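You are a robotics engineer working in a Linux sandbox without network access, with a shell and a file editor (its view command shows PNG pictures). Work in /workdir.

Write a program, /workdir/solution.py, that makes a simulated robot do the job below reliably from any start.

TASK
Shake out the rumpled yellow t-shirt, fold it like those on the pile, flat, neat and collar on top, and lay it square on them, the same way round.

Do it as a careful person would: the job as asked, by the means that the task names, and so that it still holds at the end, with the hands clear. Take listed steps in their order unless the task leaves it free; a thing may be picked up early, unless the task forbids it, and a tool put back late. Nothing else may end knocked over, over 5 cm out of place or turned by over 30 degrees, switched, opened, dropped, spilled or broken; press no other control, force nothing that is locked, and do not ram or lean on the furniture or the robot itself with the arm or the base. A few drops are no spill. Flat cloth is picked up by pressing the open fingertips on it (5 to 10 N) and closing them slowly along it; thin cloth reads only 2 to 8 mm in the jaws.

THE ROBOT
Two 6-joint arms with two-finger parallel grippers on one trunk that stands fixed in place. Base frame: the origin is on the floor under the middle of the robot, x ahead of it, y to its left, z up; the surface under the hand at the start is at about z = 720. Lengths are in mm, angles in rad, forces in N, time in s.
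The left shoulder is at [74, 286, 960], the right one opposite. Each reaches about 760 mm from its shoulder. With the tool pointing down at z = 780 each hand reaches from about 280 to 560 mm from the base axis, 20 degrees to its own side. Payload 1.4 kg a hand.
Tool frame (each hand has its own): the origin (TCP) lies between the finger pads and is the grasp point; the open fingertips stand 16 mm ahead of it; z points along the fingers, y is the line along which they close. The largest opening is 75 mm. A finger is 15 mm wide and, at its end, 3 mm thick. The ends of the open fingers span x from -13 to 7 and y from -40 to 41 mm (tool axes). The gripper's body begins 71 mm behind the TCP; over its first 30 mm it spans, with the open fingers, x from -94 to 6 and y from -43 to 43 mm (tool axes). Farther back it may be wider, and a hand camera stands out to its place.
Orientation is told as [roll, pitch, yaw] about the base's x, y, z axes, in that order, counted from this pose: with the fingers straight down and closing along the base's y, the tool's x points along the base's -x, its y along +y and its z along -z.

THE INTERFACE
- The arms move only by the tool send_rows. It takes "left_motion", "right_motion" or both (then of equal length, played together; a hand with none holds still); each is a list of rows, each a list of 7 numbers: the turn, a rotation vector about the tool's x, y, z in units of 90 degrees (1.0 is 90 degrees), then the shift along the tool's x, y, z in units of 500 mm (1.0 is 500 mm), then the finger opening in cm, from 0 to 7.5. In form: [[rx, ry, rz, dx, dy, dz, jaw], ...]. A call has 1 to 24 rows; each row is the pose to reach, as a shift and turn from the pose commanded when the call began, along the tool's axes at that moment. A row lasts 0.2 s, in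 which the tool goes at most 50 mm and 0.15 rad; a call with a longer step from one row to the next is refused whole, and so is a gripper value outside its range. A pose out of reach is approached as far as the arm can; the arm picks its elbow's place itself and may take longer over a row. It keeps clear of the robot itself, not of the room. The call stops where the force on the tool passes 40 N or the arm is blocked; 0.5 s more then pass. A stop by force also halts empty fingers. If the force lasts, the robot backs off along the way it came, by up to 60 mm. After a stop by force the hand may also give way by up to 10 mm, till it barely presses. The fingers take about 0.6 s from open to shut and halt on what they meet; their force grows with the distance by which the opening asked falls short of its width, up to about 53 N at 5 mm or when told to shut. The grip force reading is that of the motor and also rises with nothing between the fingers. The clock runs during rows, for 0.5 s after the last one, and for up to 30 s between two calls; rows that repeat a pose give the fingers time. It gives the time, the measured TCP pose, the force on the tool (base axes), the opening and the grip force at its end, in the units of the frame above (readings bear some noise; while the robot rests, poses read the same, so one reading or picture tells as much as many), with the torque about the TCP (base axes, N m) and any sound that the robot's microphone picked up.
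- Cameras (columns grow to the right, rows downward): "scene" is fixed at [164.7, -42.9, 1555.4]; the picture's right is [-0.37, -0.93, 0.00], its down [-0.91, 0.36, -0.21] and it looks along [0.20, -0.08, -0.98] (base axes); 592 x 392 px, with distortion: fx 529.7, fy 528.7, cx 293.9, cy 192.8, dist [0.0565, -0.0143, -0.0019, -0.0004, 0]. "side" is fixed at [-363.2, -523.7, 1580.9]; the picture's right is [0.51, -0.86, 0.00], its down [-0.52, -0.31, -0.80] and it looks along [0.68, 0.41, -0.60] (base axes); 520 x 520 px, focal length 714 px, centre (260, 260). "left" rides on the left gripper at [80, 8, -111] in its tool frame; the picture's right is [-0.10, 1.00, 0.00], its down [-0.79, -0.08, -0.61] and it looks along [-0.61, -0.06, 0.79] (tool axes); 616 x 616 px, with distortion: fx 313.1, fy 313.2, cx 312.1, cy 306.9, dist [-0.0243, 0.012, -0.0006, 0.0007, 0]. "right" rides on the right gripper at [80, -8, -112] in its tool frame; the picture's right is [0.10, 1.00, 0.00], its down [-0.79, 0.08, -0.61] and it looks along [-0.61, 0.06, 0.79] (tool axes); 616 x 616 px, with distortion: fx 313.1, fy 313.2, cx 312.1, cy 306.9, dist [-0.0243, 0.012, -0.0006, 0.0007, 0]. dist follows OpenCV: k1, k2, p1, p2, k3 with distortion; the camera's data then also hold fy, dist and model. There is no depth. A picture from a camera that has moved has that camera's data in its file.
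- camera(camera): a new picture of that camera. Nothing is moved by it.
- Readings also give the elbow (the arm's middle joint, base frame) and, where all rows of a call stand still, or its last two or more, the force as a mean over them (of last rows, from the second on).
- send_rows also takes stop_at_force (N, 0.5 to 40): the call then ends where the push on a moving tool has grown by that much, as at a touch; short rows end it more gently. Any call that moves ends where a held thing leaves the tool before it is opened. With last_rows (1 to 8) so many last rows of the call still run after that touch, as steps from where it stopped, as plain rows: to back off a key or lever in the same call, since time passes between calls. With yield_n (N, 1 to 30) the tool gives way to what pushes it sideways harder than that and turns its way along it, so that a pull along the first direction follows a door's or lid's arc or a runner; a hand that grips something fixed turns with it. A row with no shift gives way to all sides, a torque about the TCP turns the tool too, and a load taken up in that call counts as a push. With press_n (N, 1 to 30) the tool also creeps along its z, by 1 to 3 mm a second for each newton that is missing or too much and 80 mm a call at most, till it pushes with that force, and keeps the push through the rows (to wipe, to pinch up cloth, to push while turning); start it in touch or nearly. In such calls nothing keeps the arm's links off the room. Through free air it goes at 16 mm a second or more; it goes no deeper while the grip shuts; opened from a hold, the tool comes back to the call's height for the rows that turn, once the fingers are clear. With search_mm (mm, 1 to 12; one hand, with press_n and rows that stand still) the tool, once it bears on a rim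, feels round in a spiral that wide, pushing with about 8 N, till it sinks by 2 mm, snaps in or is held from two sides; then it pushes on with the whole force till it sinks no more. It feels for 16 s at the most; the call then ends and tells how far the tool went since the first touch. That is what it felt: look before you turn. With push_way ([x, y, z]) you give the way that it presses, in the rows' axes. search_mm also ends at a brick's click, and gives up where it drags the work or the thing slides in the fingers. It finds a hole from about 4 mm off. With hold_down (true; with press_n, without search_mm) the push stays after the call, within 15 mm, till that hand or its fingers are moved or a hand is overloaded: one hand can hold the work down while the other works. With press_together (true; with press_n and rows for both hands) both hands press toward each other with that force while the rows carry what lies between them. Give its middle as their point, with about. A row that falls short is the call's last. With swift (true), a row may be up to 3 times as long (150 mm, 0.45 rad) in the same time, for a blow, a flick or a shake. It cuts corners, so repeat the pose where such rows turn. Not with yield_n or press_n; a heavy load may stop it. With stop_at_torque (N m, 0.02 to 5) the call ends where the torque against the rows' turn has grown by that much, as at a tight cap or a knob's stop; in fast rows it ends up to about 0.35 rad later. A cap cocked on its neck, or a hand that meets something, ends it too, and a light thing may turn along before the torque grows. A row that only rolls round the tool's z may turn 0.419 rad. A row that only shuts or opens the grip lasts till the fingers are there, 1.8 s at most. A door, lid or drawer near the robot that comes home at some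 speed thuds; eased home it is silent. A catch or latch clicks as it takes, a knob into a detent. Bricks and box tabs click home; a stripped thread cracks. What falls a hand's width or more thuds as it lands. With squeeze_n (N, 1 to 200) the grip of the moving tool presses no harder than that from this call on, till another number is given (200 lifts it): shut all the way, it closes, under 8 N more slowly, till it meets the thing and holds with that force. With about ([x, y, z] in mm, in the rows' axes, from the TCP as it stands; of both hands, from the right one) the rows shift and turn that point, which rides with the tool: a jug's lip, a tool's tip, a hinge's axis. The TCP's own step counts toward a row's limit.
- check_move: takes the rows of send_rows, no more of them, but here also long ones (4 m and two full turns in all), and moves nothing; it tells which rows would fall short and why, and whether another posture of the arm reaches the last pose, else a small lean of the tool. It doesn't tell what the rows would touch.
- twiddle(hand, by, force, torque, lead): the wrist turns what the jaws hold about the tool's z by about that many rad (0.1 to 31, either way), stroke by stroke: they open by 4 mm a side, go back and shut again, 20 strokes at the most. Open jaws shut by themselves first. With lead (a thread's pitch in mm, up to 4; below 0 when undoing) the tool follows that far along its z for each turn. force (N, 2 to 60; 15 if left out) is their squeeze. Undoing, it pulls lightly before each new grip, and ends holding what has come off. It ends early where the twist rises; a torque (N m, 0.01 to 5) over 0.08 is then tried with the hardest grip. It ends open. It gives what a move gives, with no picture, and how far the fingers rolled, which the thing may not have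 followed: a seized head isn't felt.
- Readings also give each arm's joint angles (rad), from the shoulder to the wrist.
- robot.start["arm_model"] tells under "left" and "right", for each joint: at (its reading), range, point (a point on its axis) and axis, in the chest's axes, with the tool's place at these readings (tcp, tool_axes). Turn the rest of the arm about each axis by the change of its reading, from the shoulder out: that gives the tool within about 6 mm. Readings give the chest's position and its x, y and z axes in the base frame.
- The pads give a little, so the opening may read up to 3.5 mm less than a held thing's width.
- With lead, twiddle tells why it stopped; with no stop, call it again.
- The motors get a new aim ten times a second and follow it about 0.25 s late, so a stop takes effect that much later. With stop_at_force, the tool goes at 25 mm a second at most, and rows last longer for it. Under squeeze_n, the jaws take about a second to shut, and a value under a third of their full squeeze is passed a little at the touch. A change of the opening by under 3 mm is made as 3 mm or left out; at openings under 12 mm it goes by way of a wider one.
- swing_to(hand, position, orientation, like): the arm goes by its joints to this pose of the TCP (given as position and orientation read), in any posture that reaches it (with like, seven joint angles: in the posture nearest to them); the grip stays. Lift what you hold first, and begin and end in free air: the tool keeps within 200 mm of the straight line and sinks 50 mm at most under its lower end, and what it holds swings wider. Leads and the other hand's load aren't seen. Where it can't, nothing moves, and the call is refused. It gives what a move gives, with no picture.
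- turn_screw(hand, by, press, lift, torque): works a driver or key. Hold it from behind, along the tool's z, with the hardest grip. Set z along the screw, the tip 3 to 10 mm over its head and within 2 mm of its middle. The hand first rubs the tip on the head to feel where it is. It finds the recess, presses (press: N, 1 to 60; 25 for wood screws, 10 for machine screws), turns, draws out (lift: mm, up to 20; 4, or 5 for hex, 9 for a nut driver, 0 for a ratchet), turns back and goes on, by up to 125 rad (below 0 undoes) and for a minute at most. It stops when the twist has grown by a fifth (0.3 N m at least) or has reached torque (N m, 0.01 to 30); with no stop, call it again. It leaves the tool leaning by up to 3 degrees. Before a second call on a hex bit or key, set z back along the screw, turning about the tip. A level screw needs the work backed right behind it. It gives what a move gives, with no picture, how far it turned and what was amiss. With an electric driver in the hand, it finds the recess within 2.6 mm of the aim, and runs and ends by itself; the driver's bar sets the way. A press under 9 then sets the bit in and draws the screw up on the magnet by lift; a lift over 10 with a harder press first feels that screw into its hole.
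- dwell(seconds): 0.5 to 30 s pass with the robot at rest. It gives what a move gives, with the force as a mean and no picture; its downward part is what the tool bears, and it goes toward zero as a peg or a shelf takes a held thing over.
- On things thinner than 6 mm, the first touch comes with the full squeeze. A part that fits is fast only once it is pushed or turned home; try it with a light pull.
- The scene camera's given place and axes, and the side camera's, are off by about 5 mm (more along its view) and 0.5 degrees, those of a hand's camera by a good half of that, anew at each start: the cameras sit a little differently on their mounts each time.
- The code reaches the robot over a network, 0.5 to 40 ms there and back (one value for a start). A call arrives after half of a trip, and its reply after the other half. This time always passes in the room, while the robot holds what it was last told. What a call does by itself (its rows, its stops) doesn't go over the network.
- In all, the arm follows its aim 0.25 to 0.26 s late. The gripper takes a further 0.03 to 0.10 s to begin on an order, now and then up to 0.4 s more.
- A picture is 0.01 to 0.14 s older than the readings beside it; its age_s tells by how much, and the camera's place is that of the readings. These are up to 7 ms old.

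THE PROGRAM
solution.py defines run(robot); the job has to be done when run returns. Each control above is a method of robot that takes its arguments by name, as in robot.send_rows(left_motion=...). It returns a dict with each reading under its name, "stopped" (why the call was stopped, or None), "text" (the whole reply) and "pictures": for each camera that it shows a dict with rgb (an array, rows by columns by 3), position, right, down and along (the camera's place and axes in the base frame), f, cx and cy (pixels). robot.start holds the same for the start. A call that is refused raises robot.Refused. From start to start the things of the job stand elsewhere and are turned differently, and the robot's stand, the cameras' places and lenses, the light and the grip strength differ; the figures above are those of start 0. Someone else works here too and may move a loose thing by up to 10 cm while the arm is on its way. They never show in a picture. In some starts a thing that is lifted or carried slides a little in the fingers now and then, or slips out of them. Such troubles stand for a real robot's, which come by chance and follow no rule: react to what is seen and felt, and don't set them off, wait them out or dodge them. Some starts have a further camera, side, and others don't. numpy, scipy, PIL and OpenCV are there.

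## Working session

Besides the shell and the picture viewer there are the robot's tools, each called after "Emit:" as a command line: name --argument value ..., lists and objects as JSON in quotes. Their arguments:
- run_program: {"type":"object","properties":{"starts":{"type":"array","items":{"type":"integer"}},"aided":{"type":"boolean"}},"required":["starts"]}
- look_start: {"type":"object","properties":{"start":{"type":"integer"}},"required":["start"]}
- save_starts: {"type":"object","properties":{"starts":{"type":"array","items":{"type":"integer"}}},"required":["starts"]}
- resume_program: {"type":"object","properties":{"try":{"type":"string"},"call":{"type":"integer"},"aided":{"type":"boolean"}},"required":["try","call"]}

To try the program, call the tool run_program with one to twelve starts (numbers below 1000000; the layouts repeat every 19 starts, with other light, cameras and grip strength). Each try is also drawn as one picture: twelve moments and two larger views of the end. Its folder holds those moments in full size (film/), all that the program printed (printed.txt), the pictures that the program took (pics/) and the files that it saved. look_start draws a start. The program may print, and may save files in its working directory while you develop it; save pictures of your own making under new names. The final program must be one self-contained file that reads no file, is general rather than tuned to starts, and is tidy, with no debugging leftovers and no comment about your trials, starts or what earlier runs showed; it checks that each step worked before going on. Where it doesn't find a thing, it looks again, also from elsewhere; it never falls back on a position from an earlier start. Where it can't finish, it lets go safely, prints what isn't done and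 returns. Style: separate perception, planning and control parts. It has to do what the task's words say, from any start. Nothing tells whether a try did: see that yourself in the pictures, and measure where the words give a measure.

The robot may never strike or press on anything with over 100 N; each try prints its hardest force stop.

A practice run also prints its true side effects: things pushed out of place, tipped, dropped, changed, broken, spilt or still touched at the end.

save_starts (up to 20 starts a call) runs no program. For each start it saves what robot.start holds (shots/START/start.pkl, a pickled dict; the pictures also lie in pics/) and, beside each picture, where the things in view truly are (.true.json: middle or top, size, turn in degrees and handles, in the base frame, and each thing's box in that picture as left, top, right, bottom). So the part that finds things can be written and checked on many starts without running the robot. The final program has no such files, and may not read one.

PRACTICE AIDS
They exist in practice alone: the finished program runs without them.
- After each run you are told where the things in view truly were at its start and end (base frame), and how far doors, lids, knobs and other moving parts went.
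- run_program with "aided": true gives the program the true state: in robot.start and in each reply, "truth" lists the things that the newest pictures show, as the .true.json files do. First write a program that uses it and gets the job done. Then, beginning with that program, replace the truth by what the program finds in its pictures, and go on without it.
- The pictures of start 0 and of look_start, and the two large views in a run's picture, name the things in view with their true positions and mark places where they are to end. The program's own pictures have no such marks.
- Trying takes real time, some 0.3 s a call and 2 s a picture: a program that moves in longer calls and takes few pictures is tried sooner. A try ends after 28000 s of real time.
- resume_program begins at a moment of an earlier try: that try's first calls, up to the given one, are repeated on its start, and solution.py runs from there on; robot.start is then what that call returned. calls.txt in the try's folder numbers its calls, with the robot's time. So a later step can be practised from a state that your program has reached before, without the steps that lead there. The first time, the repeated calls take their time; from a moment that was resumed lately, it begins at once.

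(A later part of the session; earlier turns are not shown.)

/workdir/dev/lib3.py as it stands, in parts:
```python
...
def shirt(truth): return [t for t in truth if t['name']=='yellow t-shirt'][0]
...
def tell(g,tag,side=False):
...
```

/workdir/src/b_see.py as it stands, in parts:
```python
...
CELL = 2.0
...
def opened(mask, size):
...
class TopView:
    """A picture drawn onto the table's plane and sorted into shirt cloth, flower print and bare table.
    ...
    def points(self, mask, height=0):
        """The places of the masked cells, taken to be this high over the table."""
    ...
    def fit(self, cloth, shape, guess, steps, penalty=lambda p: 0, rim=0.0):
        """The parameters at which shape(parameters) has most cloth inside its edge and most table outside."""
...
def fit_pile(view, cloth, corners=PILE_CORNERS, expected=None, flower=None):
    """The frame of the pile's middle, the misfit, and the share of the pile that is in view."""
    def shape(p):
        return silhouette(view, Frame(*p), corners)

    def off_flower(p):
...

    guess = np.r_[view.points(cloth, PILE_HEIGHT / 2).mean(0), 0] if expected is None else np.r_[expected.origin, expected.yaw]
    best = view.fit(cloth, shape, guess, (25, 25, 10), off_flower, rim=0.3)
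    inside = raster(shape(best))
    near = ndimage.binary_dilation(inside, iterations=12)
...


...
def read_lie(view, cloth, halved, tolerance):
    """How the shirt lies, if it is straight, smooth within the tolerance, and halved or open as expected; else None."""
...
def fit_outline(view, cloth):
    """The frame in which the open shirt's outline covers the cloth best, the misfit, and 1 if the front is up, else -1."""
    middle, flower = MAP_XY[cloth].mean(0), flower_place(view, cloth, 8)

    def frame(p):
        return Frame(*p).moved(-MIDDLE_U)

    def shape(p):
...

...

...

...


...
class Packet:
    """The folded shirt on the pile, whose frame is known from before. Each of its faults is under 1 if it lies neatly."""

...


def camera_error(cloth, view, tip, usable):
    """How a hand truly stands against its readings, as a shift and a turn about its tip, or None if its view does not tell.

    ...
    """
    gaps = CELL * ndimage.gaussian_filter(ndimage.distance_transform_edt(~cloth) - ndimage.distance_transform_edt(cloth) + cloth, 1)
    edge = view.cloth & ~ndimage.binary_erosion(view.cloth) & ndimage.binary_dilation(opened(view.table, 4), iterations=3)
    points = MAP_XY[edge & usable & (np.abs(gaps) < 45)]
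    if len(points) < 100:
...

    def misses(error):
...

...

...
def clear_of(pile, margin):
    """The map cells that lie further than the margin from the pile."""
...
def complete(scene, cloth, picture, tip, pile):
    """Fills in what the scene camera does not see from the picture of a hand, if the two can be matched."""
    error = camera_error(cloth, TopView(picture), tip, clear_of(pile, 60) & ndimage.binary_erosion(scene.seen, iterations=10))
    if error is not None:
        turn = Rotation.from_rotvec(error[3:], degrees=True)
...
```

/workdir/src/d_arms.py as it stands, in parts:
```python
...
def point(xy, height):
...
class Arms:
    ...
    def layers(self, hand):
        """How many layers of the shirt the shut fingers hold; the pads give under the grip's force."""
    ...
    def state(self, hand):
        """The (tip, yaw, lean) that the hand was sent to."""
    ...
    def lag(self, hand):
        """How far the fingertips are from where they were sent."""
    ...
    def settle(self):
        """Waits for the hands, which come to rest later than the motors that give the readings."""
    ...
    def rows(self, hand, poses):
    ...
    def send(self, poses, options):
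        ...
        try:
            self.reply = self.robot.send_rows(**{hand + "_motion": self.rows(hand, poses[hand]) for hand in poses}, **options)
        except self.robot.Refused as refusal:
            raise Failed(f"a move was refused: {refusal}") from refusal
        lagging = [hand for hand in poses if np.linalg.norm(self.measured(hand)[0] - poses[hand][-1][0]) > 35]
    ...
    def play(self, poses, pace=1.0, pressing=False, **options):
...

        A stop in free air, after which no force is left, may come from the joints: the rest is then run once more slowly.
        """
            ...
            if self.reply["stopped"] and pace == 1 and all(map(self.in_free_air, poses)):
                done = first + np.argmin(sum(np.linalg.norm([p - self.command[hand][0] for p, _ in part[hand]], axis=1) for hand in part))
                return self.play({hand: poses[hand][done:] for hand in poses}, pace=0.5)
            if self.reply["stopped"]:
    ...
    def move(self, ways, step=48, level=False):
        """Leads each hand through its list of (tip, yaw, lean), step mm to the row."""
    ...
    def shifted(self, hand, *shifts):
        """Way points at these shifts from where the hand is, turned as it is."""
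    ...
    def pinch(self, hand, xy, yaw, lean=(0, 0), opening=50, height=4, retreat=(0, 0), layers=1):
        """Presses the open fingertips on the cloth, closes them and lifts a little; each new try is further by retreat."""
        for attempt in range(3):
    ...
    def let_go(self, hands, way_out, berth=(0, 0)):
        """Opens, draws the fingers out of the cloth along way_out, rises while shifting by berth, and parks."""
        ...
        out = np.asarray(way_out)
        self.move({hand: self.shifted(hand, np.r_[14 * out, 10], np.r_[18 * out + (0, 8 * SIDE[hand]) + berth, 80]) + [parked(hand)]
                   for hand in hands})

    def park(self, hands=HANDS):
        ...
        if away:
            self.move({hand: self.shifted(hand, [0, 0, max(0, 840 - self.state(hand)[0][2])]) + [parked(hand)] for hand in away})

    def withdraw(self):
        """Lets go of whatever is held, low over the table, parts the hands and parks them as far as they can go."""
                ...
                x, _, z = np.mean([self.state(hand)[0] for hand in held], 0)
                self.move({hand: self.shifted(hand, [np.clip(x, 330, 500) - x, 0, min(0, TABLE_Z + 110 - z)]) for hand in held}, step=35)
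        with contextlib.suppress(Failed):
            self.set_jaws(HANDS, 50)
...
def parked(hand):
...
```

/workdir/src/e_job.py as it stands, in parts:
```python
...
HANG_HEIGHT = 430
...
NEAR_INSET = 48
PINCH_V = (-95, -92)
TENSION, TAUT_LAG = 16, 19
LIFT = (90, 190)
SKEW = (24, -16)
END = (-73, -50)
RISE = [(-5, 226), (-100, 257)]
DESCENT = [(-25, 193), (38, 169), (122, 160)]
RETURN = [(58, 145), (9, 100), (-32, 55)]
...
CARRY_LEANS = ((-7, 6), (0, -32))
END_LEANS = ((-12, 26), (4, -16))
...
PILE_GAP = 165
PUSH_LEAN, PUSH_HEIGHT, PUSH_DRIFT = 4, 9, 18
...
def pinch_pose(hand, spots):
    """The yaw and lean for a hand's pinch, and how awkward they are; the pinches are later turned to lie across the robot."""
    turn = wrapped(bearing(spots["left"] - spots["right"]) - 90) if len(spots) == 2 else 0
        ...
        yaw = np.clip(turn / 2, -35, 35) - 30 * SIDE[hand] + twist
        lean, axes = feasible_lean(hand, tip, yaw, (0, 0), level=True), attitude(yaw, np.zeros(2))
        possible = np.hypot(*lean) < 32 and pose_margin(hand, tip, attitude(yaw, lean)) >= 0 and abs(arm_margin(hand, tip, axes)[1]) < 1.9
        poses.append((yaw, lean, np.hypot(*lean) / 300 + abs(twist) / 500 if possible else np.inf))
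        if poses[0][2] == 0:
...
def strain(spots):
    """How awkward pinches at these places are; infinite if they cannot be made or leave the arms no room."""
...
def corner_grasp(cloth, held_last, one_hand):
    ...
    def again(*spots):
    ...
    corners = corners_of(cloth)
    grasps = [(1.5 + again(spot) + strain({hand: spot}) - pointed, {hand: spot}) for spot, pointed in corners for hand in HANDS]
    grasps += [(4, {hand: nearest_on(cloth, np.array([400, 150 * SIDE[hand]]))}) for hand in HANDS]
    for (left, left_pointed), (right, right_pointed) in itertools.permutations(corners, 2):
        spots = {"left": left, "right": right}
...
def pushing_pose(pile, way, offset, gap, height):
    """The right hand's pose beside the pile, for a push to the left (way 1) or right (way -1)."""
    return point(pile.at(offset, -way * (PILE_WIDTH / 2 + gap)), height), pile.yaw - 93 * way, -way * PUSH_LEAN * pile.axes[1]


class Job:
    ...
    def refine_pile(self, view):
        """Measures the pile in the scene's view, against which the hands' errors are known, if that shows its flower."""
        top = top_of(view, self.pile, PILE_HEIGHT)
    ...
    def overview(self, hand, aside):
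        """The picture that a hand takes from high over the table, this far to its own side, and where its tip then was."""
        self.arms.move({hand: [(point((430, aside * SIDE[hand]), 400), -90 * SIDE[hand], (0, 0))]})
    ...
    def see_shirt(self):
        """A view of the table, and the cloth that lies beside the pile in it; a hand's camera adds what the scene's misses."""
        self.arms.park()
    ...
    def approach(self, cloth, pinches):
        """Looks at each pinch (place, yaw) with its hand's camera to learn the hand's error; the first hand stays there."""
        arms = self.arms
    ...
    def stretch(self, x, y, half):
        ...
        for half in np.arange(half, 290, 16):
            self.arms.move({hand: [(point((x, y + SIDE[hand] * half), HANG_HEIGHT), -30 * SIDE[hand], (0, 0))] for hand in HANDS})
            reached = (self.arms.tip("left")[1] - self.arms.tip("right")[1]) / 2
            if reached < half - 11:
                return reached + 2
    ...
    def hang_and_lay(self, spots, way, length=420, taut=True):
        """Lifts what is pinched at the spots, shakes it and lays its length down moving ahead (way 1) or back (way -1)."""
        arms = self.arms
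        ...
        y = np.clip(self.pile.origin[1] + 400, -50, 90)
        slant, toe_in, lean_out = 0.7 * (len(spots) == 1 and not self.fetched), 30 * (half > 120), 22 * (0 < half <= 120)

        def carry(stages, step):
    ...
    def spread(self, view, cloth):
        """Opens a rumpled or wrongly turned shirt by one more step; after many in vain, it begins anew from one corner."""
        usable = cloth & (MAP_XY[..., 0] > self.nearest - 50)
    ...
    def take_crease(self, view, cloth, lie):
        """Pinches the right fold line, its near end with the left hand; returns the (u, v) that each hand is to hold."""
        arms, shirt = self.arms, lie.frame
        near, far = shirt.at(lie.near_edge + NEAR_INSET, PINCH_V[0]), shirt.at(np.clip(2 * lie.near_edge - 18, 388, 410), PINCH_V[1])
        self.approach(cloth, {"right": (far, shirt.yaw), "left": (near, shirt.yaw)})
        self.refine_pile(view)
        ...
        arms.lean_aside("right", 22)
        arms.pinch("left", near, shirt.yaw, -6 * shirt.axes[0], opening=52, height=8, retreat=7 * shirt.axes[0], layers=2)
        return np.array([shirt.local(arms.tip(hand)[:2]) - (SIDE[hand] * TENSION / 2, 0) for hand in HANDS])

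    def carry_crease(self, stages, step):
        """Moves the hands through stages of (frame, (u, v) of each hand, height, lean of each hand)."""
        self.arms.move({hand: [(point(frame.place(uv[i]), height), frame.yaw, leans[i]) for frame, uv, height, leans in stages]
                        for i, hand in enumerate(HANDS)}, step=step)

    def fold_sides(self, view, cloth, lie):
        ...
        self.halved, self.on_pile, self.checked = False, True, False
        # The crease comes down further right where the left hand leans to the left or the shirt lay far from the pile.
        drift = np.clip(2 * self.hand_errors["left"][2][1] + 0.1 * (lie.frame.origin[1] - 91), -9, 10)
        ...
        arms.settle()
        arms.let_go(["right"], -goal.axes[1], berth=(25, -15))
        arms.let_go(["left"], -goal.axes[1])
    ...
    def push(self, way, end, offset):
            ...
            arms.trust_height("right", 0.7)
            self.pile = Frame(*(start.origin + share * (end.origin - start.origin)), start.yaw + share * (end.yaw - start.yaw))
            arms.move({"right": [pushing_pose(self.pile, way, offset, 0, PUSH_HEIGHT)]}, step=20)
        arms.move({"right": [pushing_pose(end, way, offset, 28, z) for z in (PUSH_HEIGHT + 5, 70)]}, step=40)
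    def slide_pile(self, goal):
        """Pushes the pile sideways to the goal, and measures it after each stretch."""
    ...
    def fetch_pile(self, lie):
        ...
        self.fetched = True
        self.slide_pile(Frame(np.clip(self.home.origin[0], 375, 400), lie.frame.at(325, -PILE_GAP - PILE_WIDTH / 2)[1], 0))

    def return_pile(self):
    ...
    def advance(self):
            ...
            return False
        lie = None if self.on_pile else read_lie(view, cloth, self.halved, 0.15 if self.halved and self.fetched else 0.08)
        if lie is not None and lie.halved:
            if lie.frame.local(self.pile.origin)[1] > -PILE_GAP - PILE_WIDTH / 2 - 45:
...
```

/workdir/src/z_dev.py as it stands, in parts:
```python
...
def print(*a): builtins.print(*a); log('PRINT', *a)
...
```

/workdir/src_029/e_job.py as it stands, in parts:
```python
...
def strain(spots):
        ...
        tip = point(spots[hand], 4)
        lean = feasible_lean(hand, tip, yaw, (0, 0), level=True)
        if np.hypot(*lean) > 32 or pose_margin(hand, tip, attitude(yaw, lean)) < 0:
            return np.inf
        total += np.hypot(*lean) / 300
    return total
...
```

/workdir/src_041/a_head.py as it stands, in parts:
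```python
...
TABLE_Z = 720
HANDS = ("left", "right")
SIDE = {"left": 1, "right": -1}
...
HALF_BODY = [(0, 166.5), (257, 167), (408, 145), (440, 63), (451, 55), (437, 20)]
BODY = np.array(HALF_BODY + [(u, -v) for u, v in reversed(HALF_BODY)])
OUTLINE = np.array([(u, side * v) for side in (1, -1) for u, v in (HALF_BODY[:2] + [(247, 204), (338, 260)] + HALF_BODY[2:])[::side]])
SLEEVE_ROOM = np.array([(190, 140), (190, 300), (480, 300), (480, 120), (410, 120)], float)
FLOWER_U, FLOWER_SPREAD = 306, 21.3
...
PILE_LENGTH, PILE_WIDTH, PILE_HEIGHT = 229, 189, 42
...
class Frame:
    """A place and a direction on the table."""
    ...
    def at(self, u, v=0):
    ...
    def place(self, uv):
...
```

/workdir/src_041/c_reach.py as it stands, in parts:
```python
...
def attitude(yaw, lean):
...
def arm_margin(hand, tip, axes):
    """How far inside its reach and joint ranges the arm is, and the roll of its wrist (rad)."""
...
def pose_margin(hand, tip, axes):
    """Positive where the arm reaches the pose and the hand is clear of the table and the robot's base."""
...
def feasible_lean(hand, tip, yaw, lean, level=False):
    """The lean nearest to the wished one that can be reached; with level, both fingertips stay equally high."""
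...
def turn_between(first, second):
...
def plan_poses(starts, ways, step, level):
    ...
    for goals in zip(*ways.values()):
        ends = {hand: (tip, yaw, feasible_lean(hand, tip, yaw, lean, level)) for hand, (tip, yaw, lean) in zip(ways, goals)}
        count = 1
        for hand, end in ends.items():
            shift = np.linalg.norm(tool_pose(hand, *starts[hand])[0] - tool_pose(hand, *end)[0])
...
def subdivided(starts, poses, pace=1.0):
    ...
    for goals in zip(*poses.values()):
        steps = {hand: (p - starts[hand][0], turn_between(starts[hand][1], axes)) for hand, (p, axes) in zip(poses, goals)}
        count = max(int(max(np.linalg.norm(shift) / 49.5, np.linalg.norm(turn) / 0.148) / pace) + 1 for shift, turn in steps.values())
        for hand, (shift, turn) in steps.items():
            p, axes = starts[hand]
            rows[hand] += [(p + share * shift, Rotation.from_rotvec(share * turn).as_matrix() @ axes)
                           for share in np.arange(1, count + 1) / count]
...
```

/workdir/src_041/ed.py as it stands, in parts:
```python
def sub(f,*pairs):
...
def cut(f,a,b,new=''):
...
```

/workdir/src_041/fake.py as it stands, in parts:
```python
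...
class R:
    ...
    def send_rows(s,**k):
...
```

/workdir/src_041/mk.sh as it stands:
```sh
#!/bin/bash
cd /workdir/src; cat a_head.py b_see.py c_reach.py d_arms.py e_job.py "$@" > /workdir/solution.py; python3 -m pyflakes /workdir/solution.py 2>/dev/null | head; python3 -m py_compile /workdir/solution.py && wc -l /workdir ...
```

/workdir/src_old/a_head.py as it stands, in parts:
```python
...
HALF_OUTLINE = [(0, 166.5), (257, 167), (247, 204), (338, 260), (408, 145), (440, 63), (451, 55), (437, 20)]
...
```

```bash
cd /workdir/src; cp /workdir/solution.py /tmp/before.py; cat > e8.py <<'EOF'
from ed import *
sub('a_head.py',
('''OUTLINE = np.array([(u, side * v) for side in (1, -1) for u, v in (HALF_BODY[:2] + [(247, 204), (338, 260)] + HALF_BODY[2:])[::side]])
''','''HALF_OUTLINE = HALF_BODY[:2] + [(247, 204), (338, 260)] + HALF_BODY[2:]
OUTLINE = np.array(HALF_OUTLINE + [(u, -v) for u, v in reversed(HALF_OUTLINE)])
'''))
sub('b_see.py',
('''    guess = np.r_[view.points(cloth, PILE_HEIGHT / 2).mean(0), 0] if expected is None else np.r_[expected.origin, expected.yaw]
    best = view.fit(cloth, shape, guess, (25, 25, 10), off_flower, rim=0.3)
''','''    guess = expected or Frame(*view.points(cloth, PILE_HEIGHT / 2).mean(0), 0)
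    best = view.fit(cloth, shape, np.r_[guess.origin, guess.yaw], (25, 25, 10), off_flower, rim=0.3)
'''),
('"""The frame in which the open shirt\'s outline covers the cloth best, the misfit, and 1 if the front is up, else -1."""',
 '"""The frame in which the open shirt covers the cloth best, the misfit, and 1 if the front is up, else -1."""'),
('"""The folded shirt on the pile, whose frame is known from before. Each of its faults is under 1 if it lies neatly."""',
 '"""The folded shirt on a pile whose frame is known. Each of its faults is under 1 if it lies neatly."""'),
('"""How a hand truly stands against its readings, as a shift and a turn about its tip, or None if its view does not tell.',
 '"""How a hand stands against its readings, as a shift and a turn about its tip; None if its view does not tell.'),
('''    gaps = CELL * ndimage.gaussian_filter(ndimage.distance_transform_edt(~cloth) - ndimage.distance_transform_edt(cloth) + cloth, 1)
    edge = view.cloth & ~ndimage.binary_erosion(view.cloth) & ndimage.binary_dilation(opened(view.table, 4), iterations=3)
''','''    outside, inside = ndimage.distance_transform_edt(~cloth), ndimage.distance_transform_edt(cloth)
    gaps = CELL * ndimage.gaussian_filter(outside - inside + cloth, 1)
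    by_table = ndimage.binary_dilation(opened(view.table, 4), iterations=3)
    edge = view.cloth & ~ndimage.binary_erosion(view.cloth) & by_table
'''),
('''    error = camera_error(cloth, TopView(picture), tip, clear_of(pile, 60) & ndimage.binary_erosion(scene.seen, iterations=10))
''','''    usable = clear_of(pile, 60) & ndimage.binary_erosion(scene.seen, iterations=10)
    error = camera_error(cloth, TopView(picture), tip, usable)
'''))
sub('c_reach.py',
('''        ends = {hand: (tip, yaw, feasible_lean(hand, tip, yaw, lean, level)) for hand, (tip, yaw, lean) in zip(ways, goals)}
''','''        ends = {hand: (tip, yaw, feasible_lean(hand, tip, yaw, lean, level))
                for hand, (tip, yaw, lean) in zip(ways, goals)}
'''),
('''        steps = {hand: (p - starts[hand][0], turn_between(starts[hand][1], axes)) for hand, (p, axes) in zip(poses, goals)}
        count = max(int(max(np.linalg.norm(shift) / 49.5, np.linalg.norm(turn) / 0.148) / pace) + 1 for shift, turn in steps.values())
''','''        steps = {hand: (p - starts[hand][0], turn_between(starts[hand][1], axes))
                 for hand, (p, axes) in zip(poses, goals)}
        length = max(max(np.linalg.norm(shift) / 49.5, np.linalg.norm(turn) / 0.148) for shift, turn in steps.values())
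        count = int(length / pace) + 1
'''))
sub('d_arms.py',
('''        try:
            self.reply = self.robot.send_rows(**{hand + "_motion": self.rows(hand, poses[hand]) for hand in poses}, **options)
''','''        motions = {hand + "_motion": self.rows(hand, poses[hand]) for hand in poses}
        try:
            self.reply = self.robot.send_rows(**motions, **options)
'''),
('A stop in free air, after which no force is left, may come from the joints: the rest is then run once more slowly.',
 'A stop in free air that leaves no force may come from the joints: the rest is then run once more, slowly.'),
('''                done = first + np.argmin(sum(np.linalg.norm([p - self.command[hand][0] for p, _ in part[hand]], axis=1) for hand in part))
''','''                gaps = [np.linalg.norm([p - self.command[hand][0] for p, _ in part[hand]], axis=1) for hand in part]
                done = first + np.argmin(sum(gaps))
'''),
('"""Presses the open fingertips on the cloth, closes them and lifts a little; each new try is further by retreat."""',
 '"""Presses the open fingertips on the cloth, closes them and lifts; each new try is shifted by retreat."""'),
('''        self.move({hand: self.shifted(hand, np.r_[14 * out, 10], np.r_[18 * out + (0, 8 * SIDE[hand]) + berth, 80]) + [parked(hand)]
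                   for hand in hands})''','''        self.move({hand: self.shifted(hand, np.r_[14 * out, 10], np.r_[18 * out + (0, 8 * SIDE[hand]) + berth, 80])
                   + [parked(hand)] for hand in hands})'''),
('''            self.move({hand: self.shifted(hand, [0, 0, max(0, 840 - self.state(hand)[0][2])]) + [parked(hand)] for hand in away})
''','''            self.move({hand: self.shifted(hand, [0, 0, max(0, 840 - self.state(hand)[0][2])]) + [parked(hand)]
                       for hand in away})
'''),
('''                self.move({hand: self.shifted(hand, [np.clip(x, 330, 500) - x, 0, min(0, TABLE_Z + 110 - z)]) for hand in held}, step=35)
''','''                shift = [np.clip(x, 330, 500) - x, 0, min(0, TABLE_Z + 110 - z)]
                self.move({hand: self.shifted(hand, shift) for hand in held}, step=35)
'''))
sub('e_job.py',
('"""The yaw and lean for a hand\'s pinch, and how awkward they are; the pinches are later turned to lie across the robot."""',
 '"""The yaw and lean for a hand\'s pinch, and how awkward they are, given that the hands will end up abreast."""'),
('''        lean, axes = feasible_lean(hand, tip, yaw, (0, 0), level=True), attitude(yaw, np.zeros(2))
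        possible = np.hypot(*lean) < 32 and pose_margin(hand, tip, attitude(yaw, lean)) >= 0 and abs(arm_margin(hand, tip, axes)[1]) < 1.9
''','''        lean = feasible_lean(hand, tip, yaw, (0, 0), level=True)
        roll = arm_margin(hand, tip, attitude(yaw, np.zeros(2)))[1]
        possible = np.hypot(*lean) < 32 and pose_margin(hand, tip, attitude(yaw, lean)) >= 0 and abs(roll) < 1.9
'''),
('''    grasps = [(1.5 + again(spot) + strain({hand: spot}) - pointed, {hand: spot}) for spot, pointed in corners for hand in HANDS]
''','''    grasps = [(1.5 + again(spot) + strain({hand: spot}) - pointed, {hand: spot})
              for spot, pointed in corners for hand in HANDS]
'''),
('''    return point(pile.at(offset, -way * (PILE_WIDTH / 2 + gap)), height), pile.yaw - 93 * way, -way * PUSH_LEAN * pile.axes[1]
''','''    tip = point(pile.at(offset, -way * (PILE_WIDTH / 2 + gap)), height)
    return tip, pile.yaw - 93 * way, -way * PUSH_LEAN * pile.axes[1]
'''),
('"""Measures the pile in the scene\'s view, against which the hands\' errors are known, if that shows its flower."""',
 '"""Measures the pile in the scene\'s view, against which the hands\' errors are known, if its flower shows."""'),
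('"""The picture that a hand takes from high over the table, this far to its own side, and where its tip then was."""',
 '"""A hand\'s picture from high over the table, this far to its own side, and where its tip then was."""'),
('"""A view of the table, and the cloth that lies beside the pile in it; a hand\'s camera adds what the scene\'s misses."""',
 '"""A view of the table and the cloth beside the pile in it; a hand\'s camera adds what the scene\'s misses."""'),
('"""Looks at each pinch (place, yaw) with its hand\'s camera to learn the hand\'s error; the first hand stays there."""',
 '"""Looks at each pinch (place, yaw) with its hand to learn the hand\'s error; the first hand stays there."""'),
('''            self.arms.move({hand: [(point((x, y + SIDE[hand] * half), HANG_HEIGHT), -30 * SIDE[hand], (0, 0))] for hand in HANDS})
''','''            self.arms.move({hand: [(point((x, y + SIDE[hand] * half), HANG_HEIGHT), -30 * SIDE[hand], (0, 0))]
                            for hand in HANDS})
'''),
('"""Lifts what is pinched at the spots, shakes it and lays its length down moving ahead (way 1) or back (way -1)."""',
 '"""Lifts what is pinched at the spots, shakes it and lays it down moving ahead (way 1) or back (way -1)."""'),
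('''        slant, toe_in, lean_out = 0.7 * (len(spots) == 1 and not self.fetched), 30 * (half > 120), 22 * (0 < half <= 120)
''','''        slant = 0.7 * (len(spots) == 1 and not self.fetched)
        toe_in, lean_out = 30 * (half > 120), 22 * (0 < half <= 120)
'''),
('"""Opens a rumpled or wrongly turned shirt by one more step; after many in vain, it begins anew from one corner."""',
 '"""Opens a rumpled or wrongly turned shirt by one step; after many in vain, begins anew from one corner."""'),
('"""Pinches the right fold line, its near end with the left hand; returns the (u, v) that each hand is to hold."""',
 '"""Pinches the right fold line, its near end with the left hand; returns the (u, v) for each hand to hold."""'),
('''        near, far = shirt.at(lie.near_edge + NEAR_INSET, PINCH_V[0]), shirt.at(np.clip(2 * lie.near_edge - 18, 388, 410), PINCH_V[1])
''','''        near = shirt.at(lie.near_edge + NEAR_INSET, PINCH_V[0])
        far = shirt.at(np.clip(2 * lie.near_edge - 18, 388, 410), PINCH_V[1])
'''),
('''        arms.pinch("left", near, shirt.yaw, -6 * shirt.axes[0], opening=52, height=8, retreat=7 * shirt.axes[0], layers=2)
''','''        arms.pinch("left", near, shirt.yaw, lean=-6 * shirt.axes[0], opening=52, height=8,
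                   retreat=7 * shirt.axes[0], layers=2)
'''),
('''        self.arms.move({hand: [(point(frame.place(uv[i]), height), frame.yaw, leans[i]) for frame, uv, height, leans in stages]
                        for i, hand in enumerate(HANDS)}, step=step)
''','''        self.arms.move({hand: [(point(frame.place(uv[i]), height), frame.yaw, leans[i])
                               for frame, uv, height, leans in stages] for i, hand in enumerate(HANDS)}, step=step)
'''),
('''            self.pile = Frame(*(start.origin + share * (end.origin - start.origin)), start.yaw + share * (end.yaw - start.yaw))
''','''            place = start.origin + share * (end.origin - start.origin)
            self.pile = Frame(*place, start.yaw + share * (end.yaw - start.yaw))
'''),
('''        self.slide_pile(Frame(np.clip(self.home.origin[0], 375, 400), lie.frame.at(325, -PILE_GAP - PILE_WIDTH / 2)[1], 0))
''','''        beside = lie.frame.at(325, -PILE_GAP - PILE_WIDTH / 2)
        self.slide_pile(Frame(np.clip(self.home.origin[0], 375, 400), beside[1], 0))
'''),
('''        lie = None if self.on_pile else read_lie(view, cloth, self.halved, 0.15 if self.halved and self.fetched else 0.08)
''','''        tolerance = 0.15 if self.halved and self.fetched else 0.08
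        lie = None if self.on_pile else read_lie(view, cloth, self.halved, tolerance)
'''))
cut('e_job.py','        # The crease comes down further','        arms.let_go(["right"]','''        # The crease comes down further right where the left hand leans to the left or the shirt lay far to the left.
        drift = np.clip(2 * self.hand_errors["left"][2][1] + 0.1 * (lie.frame.origin[1] - 91), -9, 10)

        def over_pile(way, aside, ahead=(0, 0), leans=CARRY_LEANS):
            return [(goal, np.c_[held[:, 0] + ahead, np.add(aside, v)], PILE_HEIGHT + height, leans)
                    for v, height in way]

        lifted = [(lie.frame, held + (0, 20), height, CARRY_LEANS) for height in LIFT]
        self.carry_crease(lifted + over_pile(RISE, SKEW), 32)
        arms.settle()
        # The taut crease is a ruler: more lag means that the left hand, far over, stands nearer than it reads.
        excess = np.clip(arms.lag("left")[0] - arms.lag("right")[0] - TAUT_LAG, -8, 22)
        high, low = excess * np.array([[1.25, 0.35], [0.85, 0.35]])
        skew = np.add(SKEW, 0.4 * drift)
        self.carry_crease(over_pile(RISE[-1:] + DESCENT[:1], skew, high) + over_pile(DESCENT[1:], skew, low), 22)
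        end = np.add(END, (0, -6 * (arms.layers("right") < 2)))
        shift = end - end.mean() + drift
        self.carry_crease(over_pile(RETURN[:1], 0.5 * skew, low) + over_pile(RETURN[1:2], 0.3 * shift, low)
                          + over_pile(RETURN[2:], 0.8 * shift, low, END_LEANS)
                          + over_pile([(0, 26)], end + drift, low, END_LEANS), 22)
        arms.settle()
''')
EOF
cat fake.py | head -60; V=A; cp -r /workdir/src /tmp/src_pre; python3 e8.py; bash mk.sh; grep -nE '.{121,}' ../solution.py
```

```text
import sys,os,pickle,numpy as np,cv2
os.makedirs('/tmp/fk_start1',exist_ok=True);os.chdir('/tmp/fk_start1')
G={};exec(open('/workdir/solution.py').read(),G);globals().update({k:G[k] for k in('Frame','Rotation','FINGERS_DOWN','BODY','HANDS')})
class R:
    class Refused(Exception):pass
    def __init__(s,hem=(190,-64,-2),pile=(371,-488,0)):
        s.start=pickle.load(open('/workdir/shots/0/start.pkl','rb'));s.st=dict(s.start);s.shirt=Frame(*hem);s.folds=0;s.pile=Frame(*pile);s.held={};s.rel=0;s.on=False
    def pose(s,h):return np.array(s.st[h+'_position'],float),Rotation.from_euler('xyz',s.st[h+'_orientation']).as_matrix()@FINGERS_DOWN
    def check_move(s,**k):return dict(text='every row is in reach')
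    def dwell(s,**k):return dict(s.st)
    def send_rows(s,**k):
        n=0
        for h in HANDS:
            rows=k.get(h+'_motion')
            if not rows:continue
            assert 1<=len(rows)<=24 and (n in(0,len(rows)));n=len(rows);p,Q=s.pose(h);pp,QQ=p,Q;m=3 if k.get('swift') else 1
            for r in rows:
                assert 0<=r[6]<=7.5
                a=p+Q@np.array(r[3:6])*500;A=Q@Rotation.from_rotvec(np.array(r[:3])*np.pi/2).as_matrix()
                assert np.linalg.norm(a-pp)<=50*m and Rotation.from_matrix(A@QQ.T).magnitude()<=.15*m,(a,pp)
                t=a+16*A[:,2];mg=G['pose_margin'](h,t,A)
                if mg<-6:print('margin',h,t.round(),round(float(mg)))
                if h=='right' and t[2]<745 and r[6]>7:
                    u,v=s.pile.local(t[:2])
                    if abs(u)<115 and abs(v)<94:s.pile=Frame(*(s.pile.origin+(a-pp)[:2]),0)
                pp,QQ=a,A
            s.st[h+'_position']=list(a);s.st[h+'_orientation']=list(Rotation.from_matrix(A@FINGERS_DOWN).as_euler('xyz'))
            if r[6]==0:s.held.setdefault(h,t)
            elif h in s.held:
                t0=s.held.pop(h);s.rel+=1
                if s.rel%2==0:
                    s.folds=(s.folds+1)%3;s.shirt=Frame(88,60,0) if s.folds else Frame(200,90,0);s.on=s.folds>1;s.st['f']=s.folds
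            s.st[h+'_grip_width']=r[6]*10 or 6.5;s.st[h+"_finger_force"]=20;s.st[h+'_wrist_force']=[0,0,8 if 'press_n' in k else 0]
        s.st['time']+=.2*n+.5;s.st.update(stopped=None,text='time: 1');return dict(s.st)
    def camera(s,camera):
        c=dict(s.start['pictures'][camera]);c['dist']=np.zeros(5)
        if camera in HANDS:
            p,Q=s.pose(camera);c.update(position=p+Q@[80,-8,-112],right=Q@[.1,1,0],down=Q@[-.79,.08,-.61],along=Q@[-.61,.06,.79])
        H,W=c['rgb'].shape[:2];im=np.zeros((H,W,3),np.uint8);im[:]=(50,110,75)
        def poly(P,z,col):
            P=np.vstack([np.linspace(a,b,8) for a,b in zip(P,np.roll(P,-1,0))]);q=G['project'](c,np.c_[P,np.full(len(P),720+z)]);q=q[q[:,0]!=-10]
            if len(q)>2:cv2.fillPoly(im,[q.round().astype(np.int32)],col)
        def fl(p,z):poly(p+38*np.c_[np.cos(np.arange(12)*.52),np.sin(np.arange(12)*.52)],z,(170,110,200))
        Yc=(200,160,40)
        if not s.on:poly(s.shirt.place(np.maximum(BODY,(205*s.folds,-999))),3,Yc);fl(s.shirt.at(309),3)
        for z in range(8,60 if s.on else 40,7):poly(s.pile.place([(-114,94),(92,94),(112,55),(112,-55),(92,-94),(-114,-94)]),z,Yc)
        fl(s.pile.at(-10),z);c['rgb']=im
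        return dict(s.st,pictures={camera:c})
if __name__=='__main__':
    r=R(*eval(sys.argv[1])) if len(sys.argv)>1 else R();G['run'](r);print(r.pile,r.st['time'])
1183 /workdir/solution.py
```

```bash
cd /workdir/src; cat > /tmp/cmp.py <<'EOF'
import sys,re,numpy as np
src=open('/workdir/src/fake.py').read().split("if __name__")[0]
out=[]
for f in ('/tmp/before.py','/workdir/solution.py'):
    g={}; exec(src.replace('/workdir/solution.py',f),g); R=g['R']; calls=[]
    o=R.send_rows
    def w(s,o=o,**k): calls.append(np.concatenate([np.ravel(v) for q,v in k.items() if 'motion' in q])); return o(s,**k)
    R.send_rows=w; g['G']['run'](R((326,-96,-1),(471,-488,0))); out.append(np.concatenate(calls)); O=g['G']['OUTLINE']; print(O.tolist())
print(len(out[0]),len(out[1]),np.abs(out[0]-out[1]).max())
EOF
python3 /tmp/cmp.py; python3 -m pyflakes ../solution.py; grep -n "#" ../solution.py
```

```text
Fold 1 is not quite neat: it bulges
Fold 2 is not quite neat: it bulges
[[0.0, 166.5], [257.0, 167.0], [247.0, 204.0], [338.0, 260.0], [408.0, 145.0], [440.0, 63.0], [451.0, 55.0], [437.0, 20.0], [437.0, -20.0], [451.0, -55.0], [440.0, -63.0], [408.0, -145.0], [338.0, -260.0], [247.0, -204.0], [257.0, -167.0], [0.0, -166.5]]
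Fold 1 is not quite neat: it bulges
Fold 2 is not quite neat: it bulges
[[0.0, 166.5], [257.0, 167.0], [247.0, 204.0], [338.0, 260.0], [408.0, 145.0], [440.0, 63.0], [451.0, 55.0], [437.0, 20.0], [437.0, -20.0], [451.0, -55.0], [440.0, -63.0], [408.0, -145.0], [338.0, -260.0], [247.0, -204.0], [257.0, -167.0], [0.0, -166.5]]
10759 10759 0.0
24:# The garment's pattern in (u, v), and the pile of two folded ones.
75:# ---------------------------------------------------------------- perception
387:# ------------------------------------------------------- planning: hand poses
388:# A hand's pose is told by its fingertips' place, its yaw and its lean, which is
389:# a vector in degrees that points the way the wrist is tipped from upright.
500:# ------------------------------------------------------------------- control
713:# ---------------------------------------------------------- planning: the job
849:    # Looking
925:    # Spreading
991:    # Folding
1039:        # The crease comes down further right where the left hand leans to the left or the shirt lay far to the left.
1049:        # The taut crease is a ruler: more lag means that the left hand, far over, stands nearer than it reads.
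1085:    # Sliding the pile
1129:    # The whole
python3.13: No module named pyflakes
```

```bash
cd /workdir; cp -r src src_042; cp solution.py tidy_042.py
```

```text
(no output)
```

Emit:
run_program --starts '[608,609,610,611,612,613,614,615,616,617,618,619]'

```text
start 608: the program ran to its end; ended at 232 s after 163 calls; force stops 0; side effects: none; picture: runs/042_start608/film.png
truly, at the start (base frame, mm): yellow t-shirt middle [422.0, -74.0, 722.0], its own corners (two of the hem, then the upper outer ends) [[198.0, 102.0, 722.0], [183.0, -230.0, 722.0], [525.0, -332.0, 723.0], [548.0, 172.0, 723.0]], the middle of its top edge [625.0, -84.0, 722.0], 100% lying open; folded yellow t-shirt middle [371.0, -488.0, 751.0], turned -89.0 degrees; folded yellow t-shirt middle [369.0, -485.0, 730.0], turned -91.0 degrees; checked tea towel middle [364.0, 360.0, 733.0], its own corners [[203.0, 254.0, 721.0], [487.0, 213.0, 721.0], [517.0, 466.0, 721.0], [240.0, 479.0, 721.0]], 48% lying open
truly, at the end (base frame, mm): yellow t-shirt middle [373.0, -472.0, 774.0], its own corners (two of the hem, then the upper outer ends) [[476.0, -468.0, 763.0], [427.0, -492.0, 769.0], [367.0, -458.0, 774.0], [453.0, -466.0, 763.0]], the middle of its top edge [487.0, -450.0, 771.0], 27% lying open; folded yellow t-shirt middle [382.0, -478.0, 751.0], turned -88.0 degrees; checked tea towel middle [364.0, 360.0, 733.0], its own corners [[203.0, 254.0, 721.0], [480.0, 209.0, 721.0], [518.0, 466.0, 721.0], [240.0, 479.0, 721.0]], 48% lying open; folded yellow t-shirt middle [383.0, -477.0, 730.0], turned -89.0 degrees

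start 609: the program ran to its end; ended at 222 s after 149 calls; force stops 0; side effects: none; picture: runs/042_start609/film.png
truly, at the start (base frame, mm): yellow t-shirt middle [421.0, 15.0, 722.0], its own corners (two of the hem, then the upper outer ends) [[183.0, 172.0, 722.0], [197.0, -161.0, 722.0], [546.0, -232.0, 722.0], [525.0, 272.0, 723.0]], the middle of its top edge [624.0, 23.0, 722.0], 100% lying open; folded yellow t-shirt middle [371.0, -388.0, 751.0], turned -89.0 degrees; folded yellow t-shirt middle [369.0, -385.0, 730.0], turned -91.0 degrees; checked tea towel middle [364.0, 460.0, 733.0], its own corners [[203.0, 354.0, 721.0], [487.0, 313.0, 721.0], [517.0, 566.0, 721.0], [240.0, 579.0, 721.0]], 48% lying open
truly, at the end (base frame, mm): yellow t-shirt middle [378.0, -383.0, 773.0], its own corners (two of the hem, then the upper outer ends) [[468.0, -401.0, 763.0], [442.0, -441.0, 772.0], [389.0, -361.0, 771.0], [444.0, -382.0, 763.0]], the middle of its top edge [492.0, -365.0, 763.0], 28% lying open; folded yellow t-shirt middle [391.0, -379.0, 751.0], turned -91.0 degrees; checked tea towel middle [364.0, 460.0, 733.0], its own corners [[203.0, 354.0, 721.0], [487.0, 313.0, 721.0], [517.0, 566.0, 721.0], [240.0, 579.0, 721.0]], 48% lying open; folded yellow t-shirt middle [387.0, -381.0, 730.0], turned -91.0 degrees

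start 610: the program ran to its end; ended at 251 s after 169 calls; force stops 0; side effects: none; picture: runs/042_start610/film.png
truly, at the start (base frame, mm): yellow t-shirt middle [428.0, -19.0, 722.0], its own corners (two of the hem, then the upper outer ends) [[202.0, 154.0, 722.0], [192.0, -179.0, 722.0], [535.0, -275.0, 722.0], [550.0, 229.0, 723.0]], the middle of its top edge [631.0, -25.0, 722.0], 100% lying open; folded yellow t-shirt middle [371.0, -438.0, 751.0], turned -89.0 degrees; folded yellow t-shirt middle [369.0, -435.0, 730.0], turned -91.0 degrees; checked tea towel middle [364.0, 410.0, 733.0], its own corners [[203.0, 304.0, 721.0], [487.0, 263.0, 721.0], [517.0, 516.0, 721.0], [240.0, 529.0, 721.0]], 48% lying open
truly, at the end (base frame, mm): yellow t-shirt middle [354.0, -436.0, 772.0], its own corners (two of the hem, then the upper outer ends) [[422.0, -434.0, 763.0], [449.0, -467.0, 763.0], [360.0, -400.0, 773.0], [404.0, -421.0, 763.0]], the middle of its top edge [477.0, -427.0, 763.0], 30% lying open; folded yellow t-shirt middle [378.0, -430.0, 751.0], turned -88.0 degrees; folded yellow t-shirt middle [379.0, -430.0, 730.0], turned -88.0 degrees; checked tea towel middle [364.0, 410.0, 733.0], its own corners [[203.0, 304.0, 721.0], [486.0, 263.0, 721.0], [517.0, 516.0, 721.0], [240.0, 529.0, 721.0]], 48% lying open

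start 611: the program ran to its end; ended at 219 s after 150 calls; force stops 0; side effects: none; picture: runs/042_start611/film.png
truly, at the start (base frame, mm): yellow t-shirt middle [434.0, 25.0, 722.0], its own corners (two of the hem, then the upper outer ends) [[199.0, 187.0, 722.0], [206.0, -146.0, 722.0], [554.0, -225.0, 723.0], [544.0, 280.0, 723.0]], the middle of its top edge [637.0, 29.0, 722.0], 100% lying open; folded yellow t-shirt middle [371.0, -388.0, 751.0], turned -89.0 degrees; folded yellow t-shirt middle [369.0, -385.0, 730.0], turned -91.0 degrees; checked tea towel middle [364.0, 460.0, 733.0], its own corners [[203.0, 354.0, 721.0], [487.0, 314.0, 721.0], [517.0, 567.0, 721.0], [239.0, 579.0, 721.0]], 48% lying open
truly, at the end (base frame, mm): yellow t-shirt middle [392.0, -391.0, 772.0], its own corners (two of the hem, then the upper outer ends) [[465.0, -401.0, 770.0], [455.0, -448.0, 767.0], [401.0, -371.0, 773.0], [458.0, -373.0, 763.0]], the middle of its top edge [512.0, -372.0, 763.0], 30% lying open; folded yellow t-shirt middle [405.0, -382.0, 751.0], turned -88.0 degrees; checked tea towel middle [364.0, 460.0, 733.0], its own corners [[203.0, 354.0, 721.0], [487.0, 314.0, 721.0], [517.0, 567.0, 721.0], [239.0, 579.0, 721.0]], 48% lying open; folded yellow t-shirt middle [406.0, -382.0, 730.0], turned -88.0 degrees

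start 612: the program ran to its end; ended at 235 s after 165 calls; force stops 0; side effects: none; picture: runs/042_start612/film.png
truly, at the start (base frame, mm): yellow t-shirt middle [456.0, -31.0, 722.0], its own corners (two of the hem, then the upper outer ends) [[216.0, 123.0, 722.0], [234.0, -209.0, 722.0], [584.0, -277.0, 723.0], [557.0, 227.0, 723.0]], the middle of its top edge [659.0, -20.0, 722.0], 100% lying open; folded yellow t-shirt middle [421.0, -438.0, 751.0], turned -89.0 degrees; folded yellow t-shirt middle [419.0, -435.0, 730.0], turned -91.0 degrees; checked tea towel middle [414.0, 410.0, 733.0], its own corners [[253.0, 304.0, 721.0], [537.0, 263.0, 721.0], [567.0, 516.0, 721.0], [290.0, 529.0, 721.0]], 48% lying open
truly, at the end (base frame, mm): yellow t-shirt middle [425.0, -434.0, 772.0], its own corners (two of the hem, then the upper outer ends) [[510.0, -427.0, 776.0], [508.0, -473.0, 763.0], [423.0, -413.0, 772.0], [513.0, -446.0, 763.0]], the middle of its top edge [541.0, -441.0, 772.0], 29% lying open; folded yellow t-shirt middle [431.0, -432.0, 751.0], turned -90.0 degrees; checked tea towel middle [414.0, 410.0, 733.0], its own corners [[253.0, 304.0, 721.0], [537.0, 263.0, 721.0], [567.0, 516.0, 721.0], [290.0, 529.0, 721.0]], 48% lying open; folded yellow t-shirt middle [432.0, -434.0, 730.0], turned -90.0 degrees

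start 613: the program ran to its end; ended at 225 s after 161 calls; force stops 0; side effects: none; picture: runs/042_start613/film.png
truly, at the start (base frame, mm): yellow t-shirt middle [435.0, -31.0, 722.0], its own corners (two of the hem, then the upper outer ends) [[215.0, 151.0, 722.0], [193.0, -182.0, 722.0], [533.0, -290.0, 723.0], [566.0, 214.0, 723.0]], the middle of its top edge [638.0, -44.0, 722.0], 100% lying open; folded yellow t-shirt middle [371.0, -438.0, 751.0], turned -89.0 degrees; folded yellow t-shirt middle [369.0, -435.0, 730.0], turned -91.0 degrees; checked tea towel middle [364.0, 410.0, 733.0], its own corners [[203.0, 304.0, 721.0], [487.0, 263.0, 721.0], [517.0, 516.0, 721.0], [240.0, 529.0, 721.0]], 48% lying open
truly, at the end (base frame, mm): yellow t-shirt middle [372.0, -430.0, 773.0], its own corners (two of the hem, then the upper outer ends) [[459.0, -448.0, 769.0], [439.0, -483.0, 767.0], [373.0, -398.0, 772.0], [452.0, -416.0, 763.0]], the middle of its top edge [487.0, -416.0, 763.0], 28% lying open; folded yellow t-shirt middle [388.0, -429.0, 751.0], turned -90.0 degrees; checked tea towel middle [364.0, 410.0, 733.0], its own corners [[203.0, 304.0, 721.0], [485.0, 263.0, 721.0], [517.0, 516.0, 721.0], [240.0, 529.0, 721.0]], 48% lying open; folded yellow t-shirt middle [385.0, -430.0, 730.0], turned -91.0 degrees

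start 614: the program ran to its end; ended at 213 s after 150 calls; force stops 0; side effects: none; picture: runs/042_start614/film.png
truly, at the start (base frame, mm): yellow t-shirt middle [396.0, 24.0, 722.0], its own corners (two of the hem, then the upper outer ends) [[161.0, 185.0, 722.0], [169.0, -148.0, 722.0], [517.0, -225.0, 723.0], [505.0, 279.0, 723.0]], the middle of its top edge [599.0, 29.0, 722.0], 100% lying open; folded yellow t-shirt middle [371.0, -388.0, 751.0], turned -89.0 degrees; folded yellow t-shirt middle [369.0, -385.0, 730.0], turned -91.0 degrees; checked tea towel middle [364.0, 460.0, 733.0], its own corners [[203.0, 354.0, 721.0], [487.0, 313.0, 721.0], [517.0, 566.0, 721.0], [240.0, 579.0, 721.0]], 48% lying open
truly, at the end (base frame, mm): yellow t-shirt middle [375.0, -388.0, 773.0], its own corners (two of the hem, then the upper outer ends) [[434.0, -386.0, 765.0], [458.0, -405.0, 763.0], [394.0, -385.0, 774.0], [392.0, -382.0, 763.0]], the middle of its top edge [498.0, -365.0, 763.0], 30% lying open; folded yellow t-shirt middle [389.0, -388.0, 751.0], turned -88.0 degrees; checked tea towel middle [364.0, 460.0, 733.0], its own corners [[203.0, 354.0, 721.0], [487.0, 313.0, 721.0], [517.0, 566.0, 721.0], [240.0, 579.0, 721.0]], 48% lying open; folded yellow t-shirt middle [388.0, -387.0, 730.0], turned -90.0 degrees

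start 615: the program ran to its end; ended at 220 s after 148 calls; force stops 0; side effects: none; picture: runs/042_start615/film.png
truly, at the start (base frame, mm): yellow t-shirt middle [403.0, -28.0, 722.0], its own corners (two of the hem, then the upper outer ends) [[169.0, 135.0, 722.0], [174.0, -198.0, 722.0], [522.0, -279.0, 723.0], [514.0, 226.0, 723.0]], the middle of its top edge [606.0, -25.0, 722.0], 100% lying open; folded yellow t-shirt middle [371.0, -438.0, 751.0], turned -89.0 degrees; folded yellow t-shirt middle [369.0, -435.0, 730.0], turned -91.0 degrees; checked tea towel middle [364.0, 410.0, 733.0], its own corners [[203.0, 304.0, 721.0], [487.0, 263.0, 721.0], [517.0, 516.0, 721.0], [240.0, 529.0, 721.0]], 48% lying open
truly, at the end (base frame, mm): yellow t-shirt middle [386.0, -429.0, 773.0], its own corners (two of the hem, then the upper outer ends) [[457.0, -436.0, 767.0], [470.0, -446.0, 763.0], [397.0, -388.0, 770.0], [432.0, -426.0, 763.0]], the middle of its top edge [507.0, -419.0, 763.0], 29% lying open; folded yellow t-shirt middle [401.0, -433.0, 751.0], turned -88.0 degrees; checked tea towel middle [364.0, 410.0, 733.0], its own corners [[203.0, 304.0, 721.0], [484.0, 262.0, 721.0], [517.0, 516.0, 721.0], [240.0, 529.0, 721.0]], 48% lying open; folded yellow t-shirt middle [401.0, -431.0, 730.0], turned -89.0 degrees

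start 616: the program ran to its end; ended at 257 s after 175 calls; force stops 0; side effects: none; picture: runs/042_start616/film.png
truly, at the start (base frame, mm): yellow t-shirt middle [466.0, -85.0, 722.0], its own corners (two of the hem, then the upper outer ends) [[238.0, 86.0, 722.0], [231.0, -246.0, 722.0], [575.0, -340.0, 723.0], [587.0, 164.0, 723.0]], the middle of its top edge [669.0, -90.0, 722.0], 100% lying open; folded yellow t-shirt middle [421.0, -488.0, 751.0], turned -89.0 degrees; folded yellow t-shirt middle [419.0, -485.0, 730.0], turned -91.0 degrees; checked tea towel middle [414.0, 360.0, 733.0], its own corners [[253.0, 254.0, 721.0], [537.0, 213.0, 721.0], [567.0, 466.0, 721.0], [290.0, 479.0, 721.0]], 48% lying open
truly, at the end (base frame, mm): yellow t-shirt middle [412.0, -495.0, 773.0], its own corners (two of the hem, then the upper outer ends) [[486.0, -491.0, 770.0], [498.0, -536.0, 763.0], [433.0, -481.0, 775.0], [491.0, -487.0, 763.0]], the middle of its top edge [529.0, -497.0, 765.0], 29% lying open; folded yellow t-shirt middle [420.0, -486.0, 751.0], turned -89.0 degrees; checked tea towel middle [414.0, 360.0, 733.0], its own corners [[253.0, 254.0, 721.0], [536.0, 213.0, 721.0], [567.0, 466.0, 721.0], [290.0, 479.0, 721.0]], 48% lying open; folded yellow t-shirt middle [420.0, -487.0, 730.0], turned -89.0 degrees

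start 617: the program ran to its end; ended at 224 s after 156 calls; force stops 0; side effects: none; picture: runs/042_start617/film.png
truly, at the start (base frame, mm): yellow t-shirt middle [437.0, -45.0, 722.0], its own corners (two of the hem, then the upper outer ends) [[205.0, 121.0, 722.0], [206.0, -212.0, 722.0], [553.0, -297.0, 723.0], [551.0, 208.0, 723.0]], the middle of its top edge [640.0, -45.0, 722.0], 100% lying open; folded yellow t-shirt middle [371.0, -438.0, 751.0], turned -89.0 degrees; folded yellow t-shirt middle [369.0, -435.0, 730.0], turned -91.0 degrees; checked tea towel middle [364.0, 410.0, 733.0], its own corners [[203.0, 304.0, 721.0], [487.0, 263.0, 721.0], [517.0, 516.0, 721.0], [240.0, 529.0, 721.0]], 48% lying open
truly, at the end (base frame, mm): yellow t-shirt middle [372.0, -431.0, 772.0], its own corners (two of the hem, then the upper outer ends) [[456.0, -434.0, 774.0], [449.0, -464.0, 767.0], [372.0, -397.0, 771.0], [451.0, -441.0, 763.0]], the middle of its top edge [491.0, -434.0, 766.0], 28% lying open; folded yellow t-shirt middle [381.0, -433.0, 751.0], turned -91.0 degrees; checked tea towel middle [364.0, 410.0, 733.0], its own corners [[203.0, 304.0, 721.0], [478.0, 259.0, 721.0], [518.0, 516.0, 721.0], [240.0, 529.0, 721.0]], 48% lying open; folded yellow t-shirt middle [378.0, -435.0, 730.0], turned -92.0 degrees

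start 618: the program ran to its end; ended at 217 s after 150 calls; force stops 0; side effects: none; picture: runs/042_start618/film.png
truly, at the start (base frame, mm): yellow t-shirt middle [401.0, 25.0, 722.0], its own corners (two of the hem, then the upper outer ends) [[159.0, 177.0, 722.0], [181.0, -156.0, 722.0], [532.0, -219.0, 723.0], [499.0, 284.0, 723.0]], the middle of its top edge [604.0, 38.0, 722.0], 100% lying open; folded yellow t-shirt middle [371.0, -388.0, 751.0], turned -89.0 degrees; folded yellow t-shirt middle [369.0, -385.0, 730.0], turned -91.0 degrees; checked tea towel middle [364.0, 460.0, 733.0], its own corners [[203.0, 354.0, 721.0], [487.0, 313.0, 721.0], [517.0, 566.0, 721.0], [240.0, 579.0, 721.0]], 48% lying open
truly, at the end (base frame, mm): yellow t-shirt middle [375.0, -382.0, 773.0], its own corners (two of the hem, then the upper outer ends) [[468.0, -378.0, 765.0], [458.0, -410.0, 763.0], [403.0, -335.0, 771.0], [454.0, -399.0, 763.0]], the middle of its top edge [481.0, -377.0, 763.0], 26% lying open; folded yellow t-shirt middle [374.0, -385.0, 751.0], turned -90.0 degrees; folded yellow t-shirt middle [371.0, -385.0, 730.0], turned -90.0 degrees; checked tea towel middle [364.0, 460.0, 733.0], its own corners [[203.0, 354.0, 721.0], [487.0, 313.0, 721.0], [517.0, 566.0, 721.0], [240.0, 579.0, 721.0]], 48% lying open

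start 619: the program ran to its end; ended at 242 s after 178 calls; force stops 0; side effects: none; picture: runs/042_start619/film.png
truly, at the start (base frame, mm): yellow t-shirt middle [554.0, -95.0, 722.0], its own corners (two of the hem, then the upper outer ends) [[325.0, 74.0, 722.0], [321.0, -259.0, 722.0], [666.0, -349.0, 723.0], [672.0, 156.0, 723.0]], the middle of its top edge [757.0, -98.0, 722.0], 100% lying open; folded yellow t-shirt middle [471.0, -488.0, 751.0], turned -89.0 degrees; folded yellow t-shirt middle [469.0, -485.0, 730.0], turned -91.0 degrees
truly, at the end (base frame, mm): yellow t-shirt middle [455.0, -485.0, 773.0], its own corners (two of the hem, then the upper outer ends) [[532.0, -500.0, 772.0], [538.0, -523.0, 763.0], [446.0, -454.0, 771.0], [524.0, -482.0, 763.0]], the middle of its top edge [574.0, -491.0, 763.0], 28% lying open; folded yellow t-shirt middle [465.0, -485.0, 751.0], turned -90.0 degrees; folded yellow t-shirt middle [466.0, -486.0, 730.0], turned -90.0 degrees; checked tea towel middle [464.0, 360.0, 733.0], its own corners [[302.0, 255.0, 721.0], [588.0, 213.0, 721.0], [617.0, 466.0, 721.0], [340.0, 479.0, 721.0]], 48% lying open
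```

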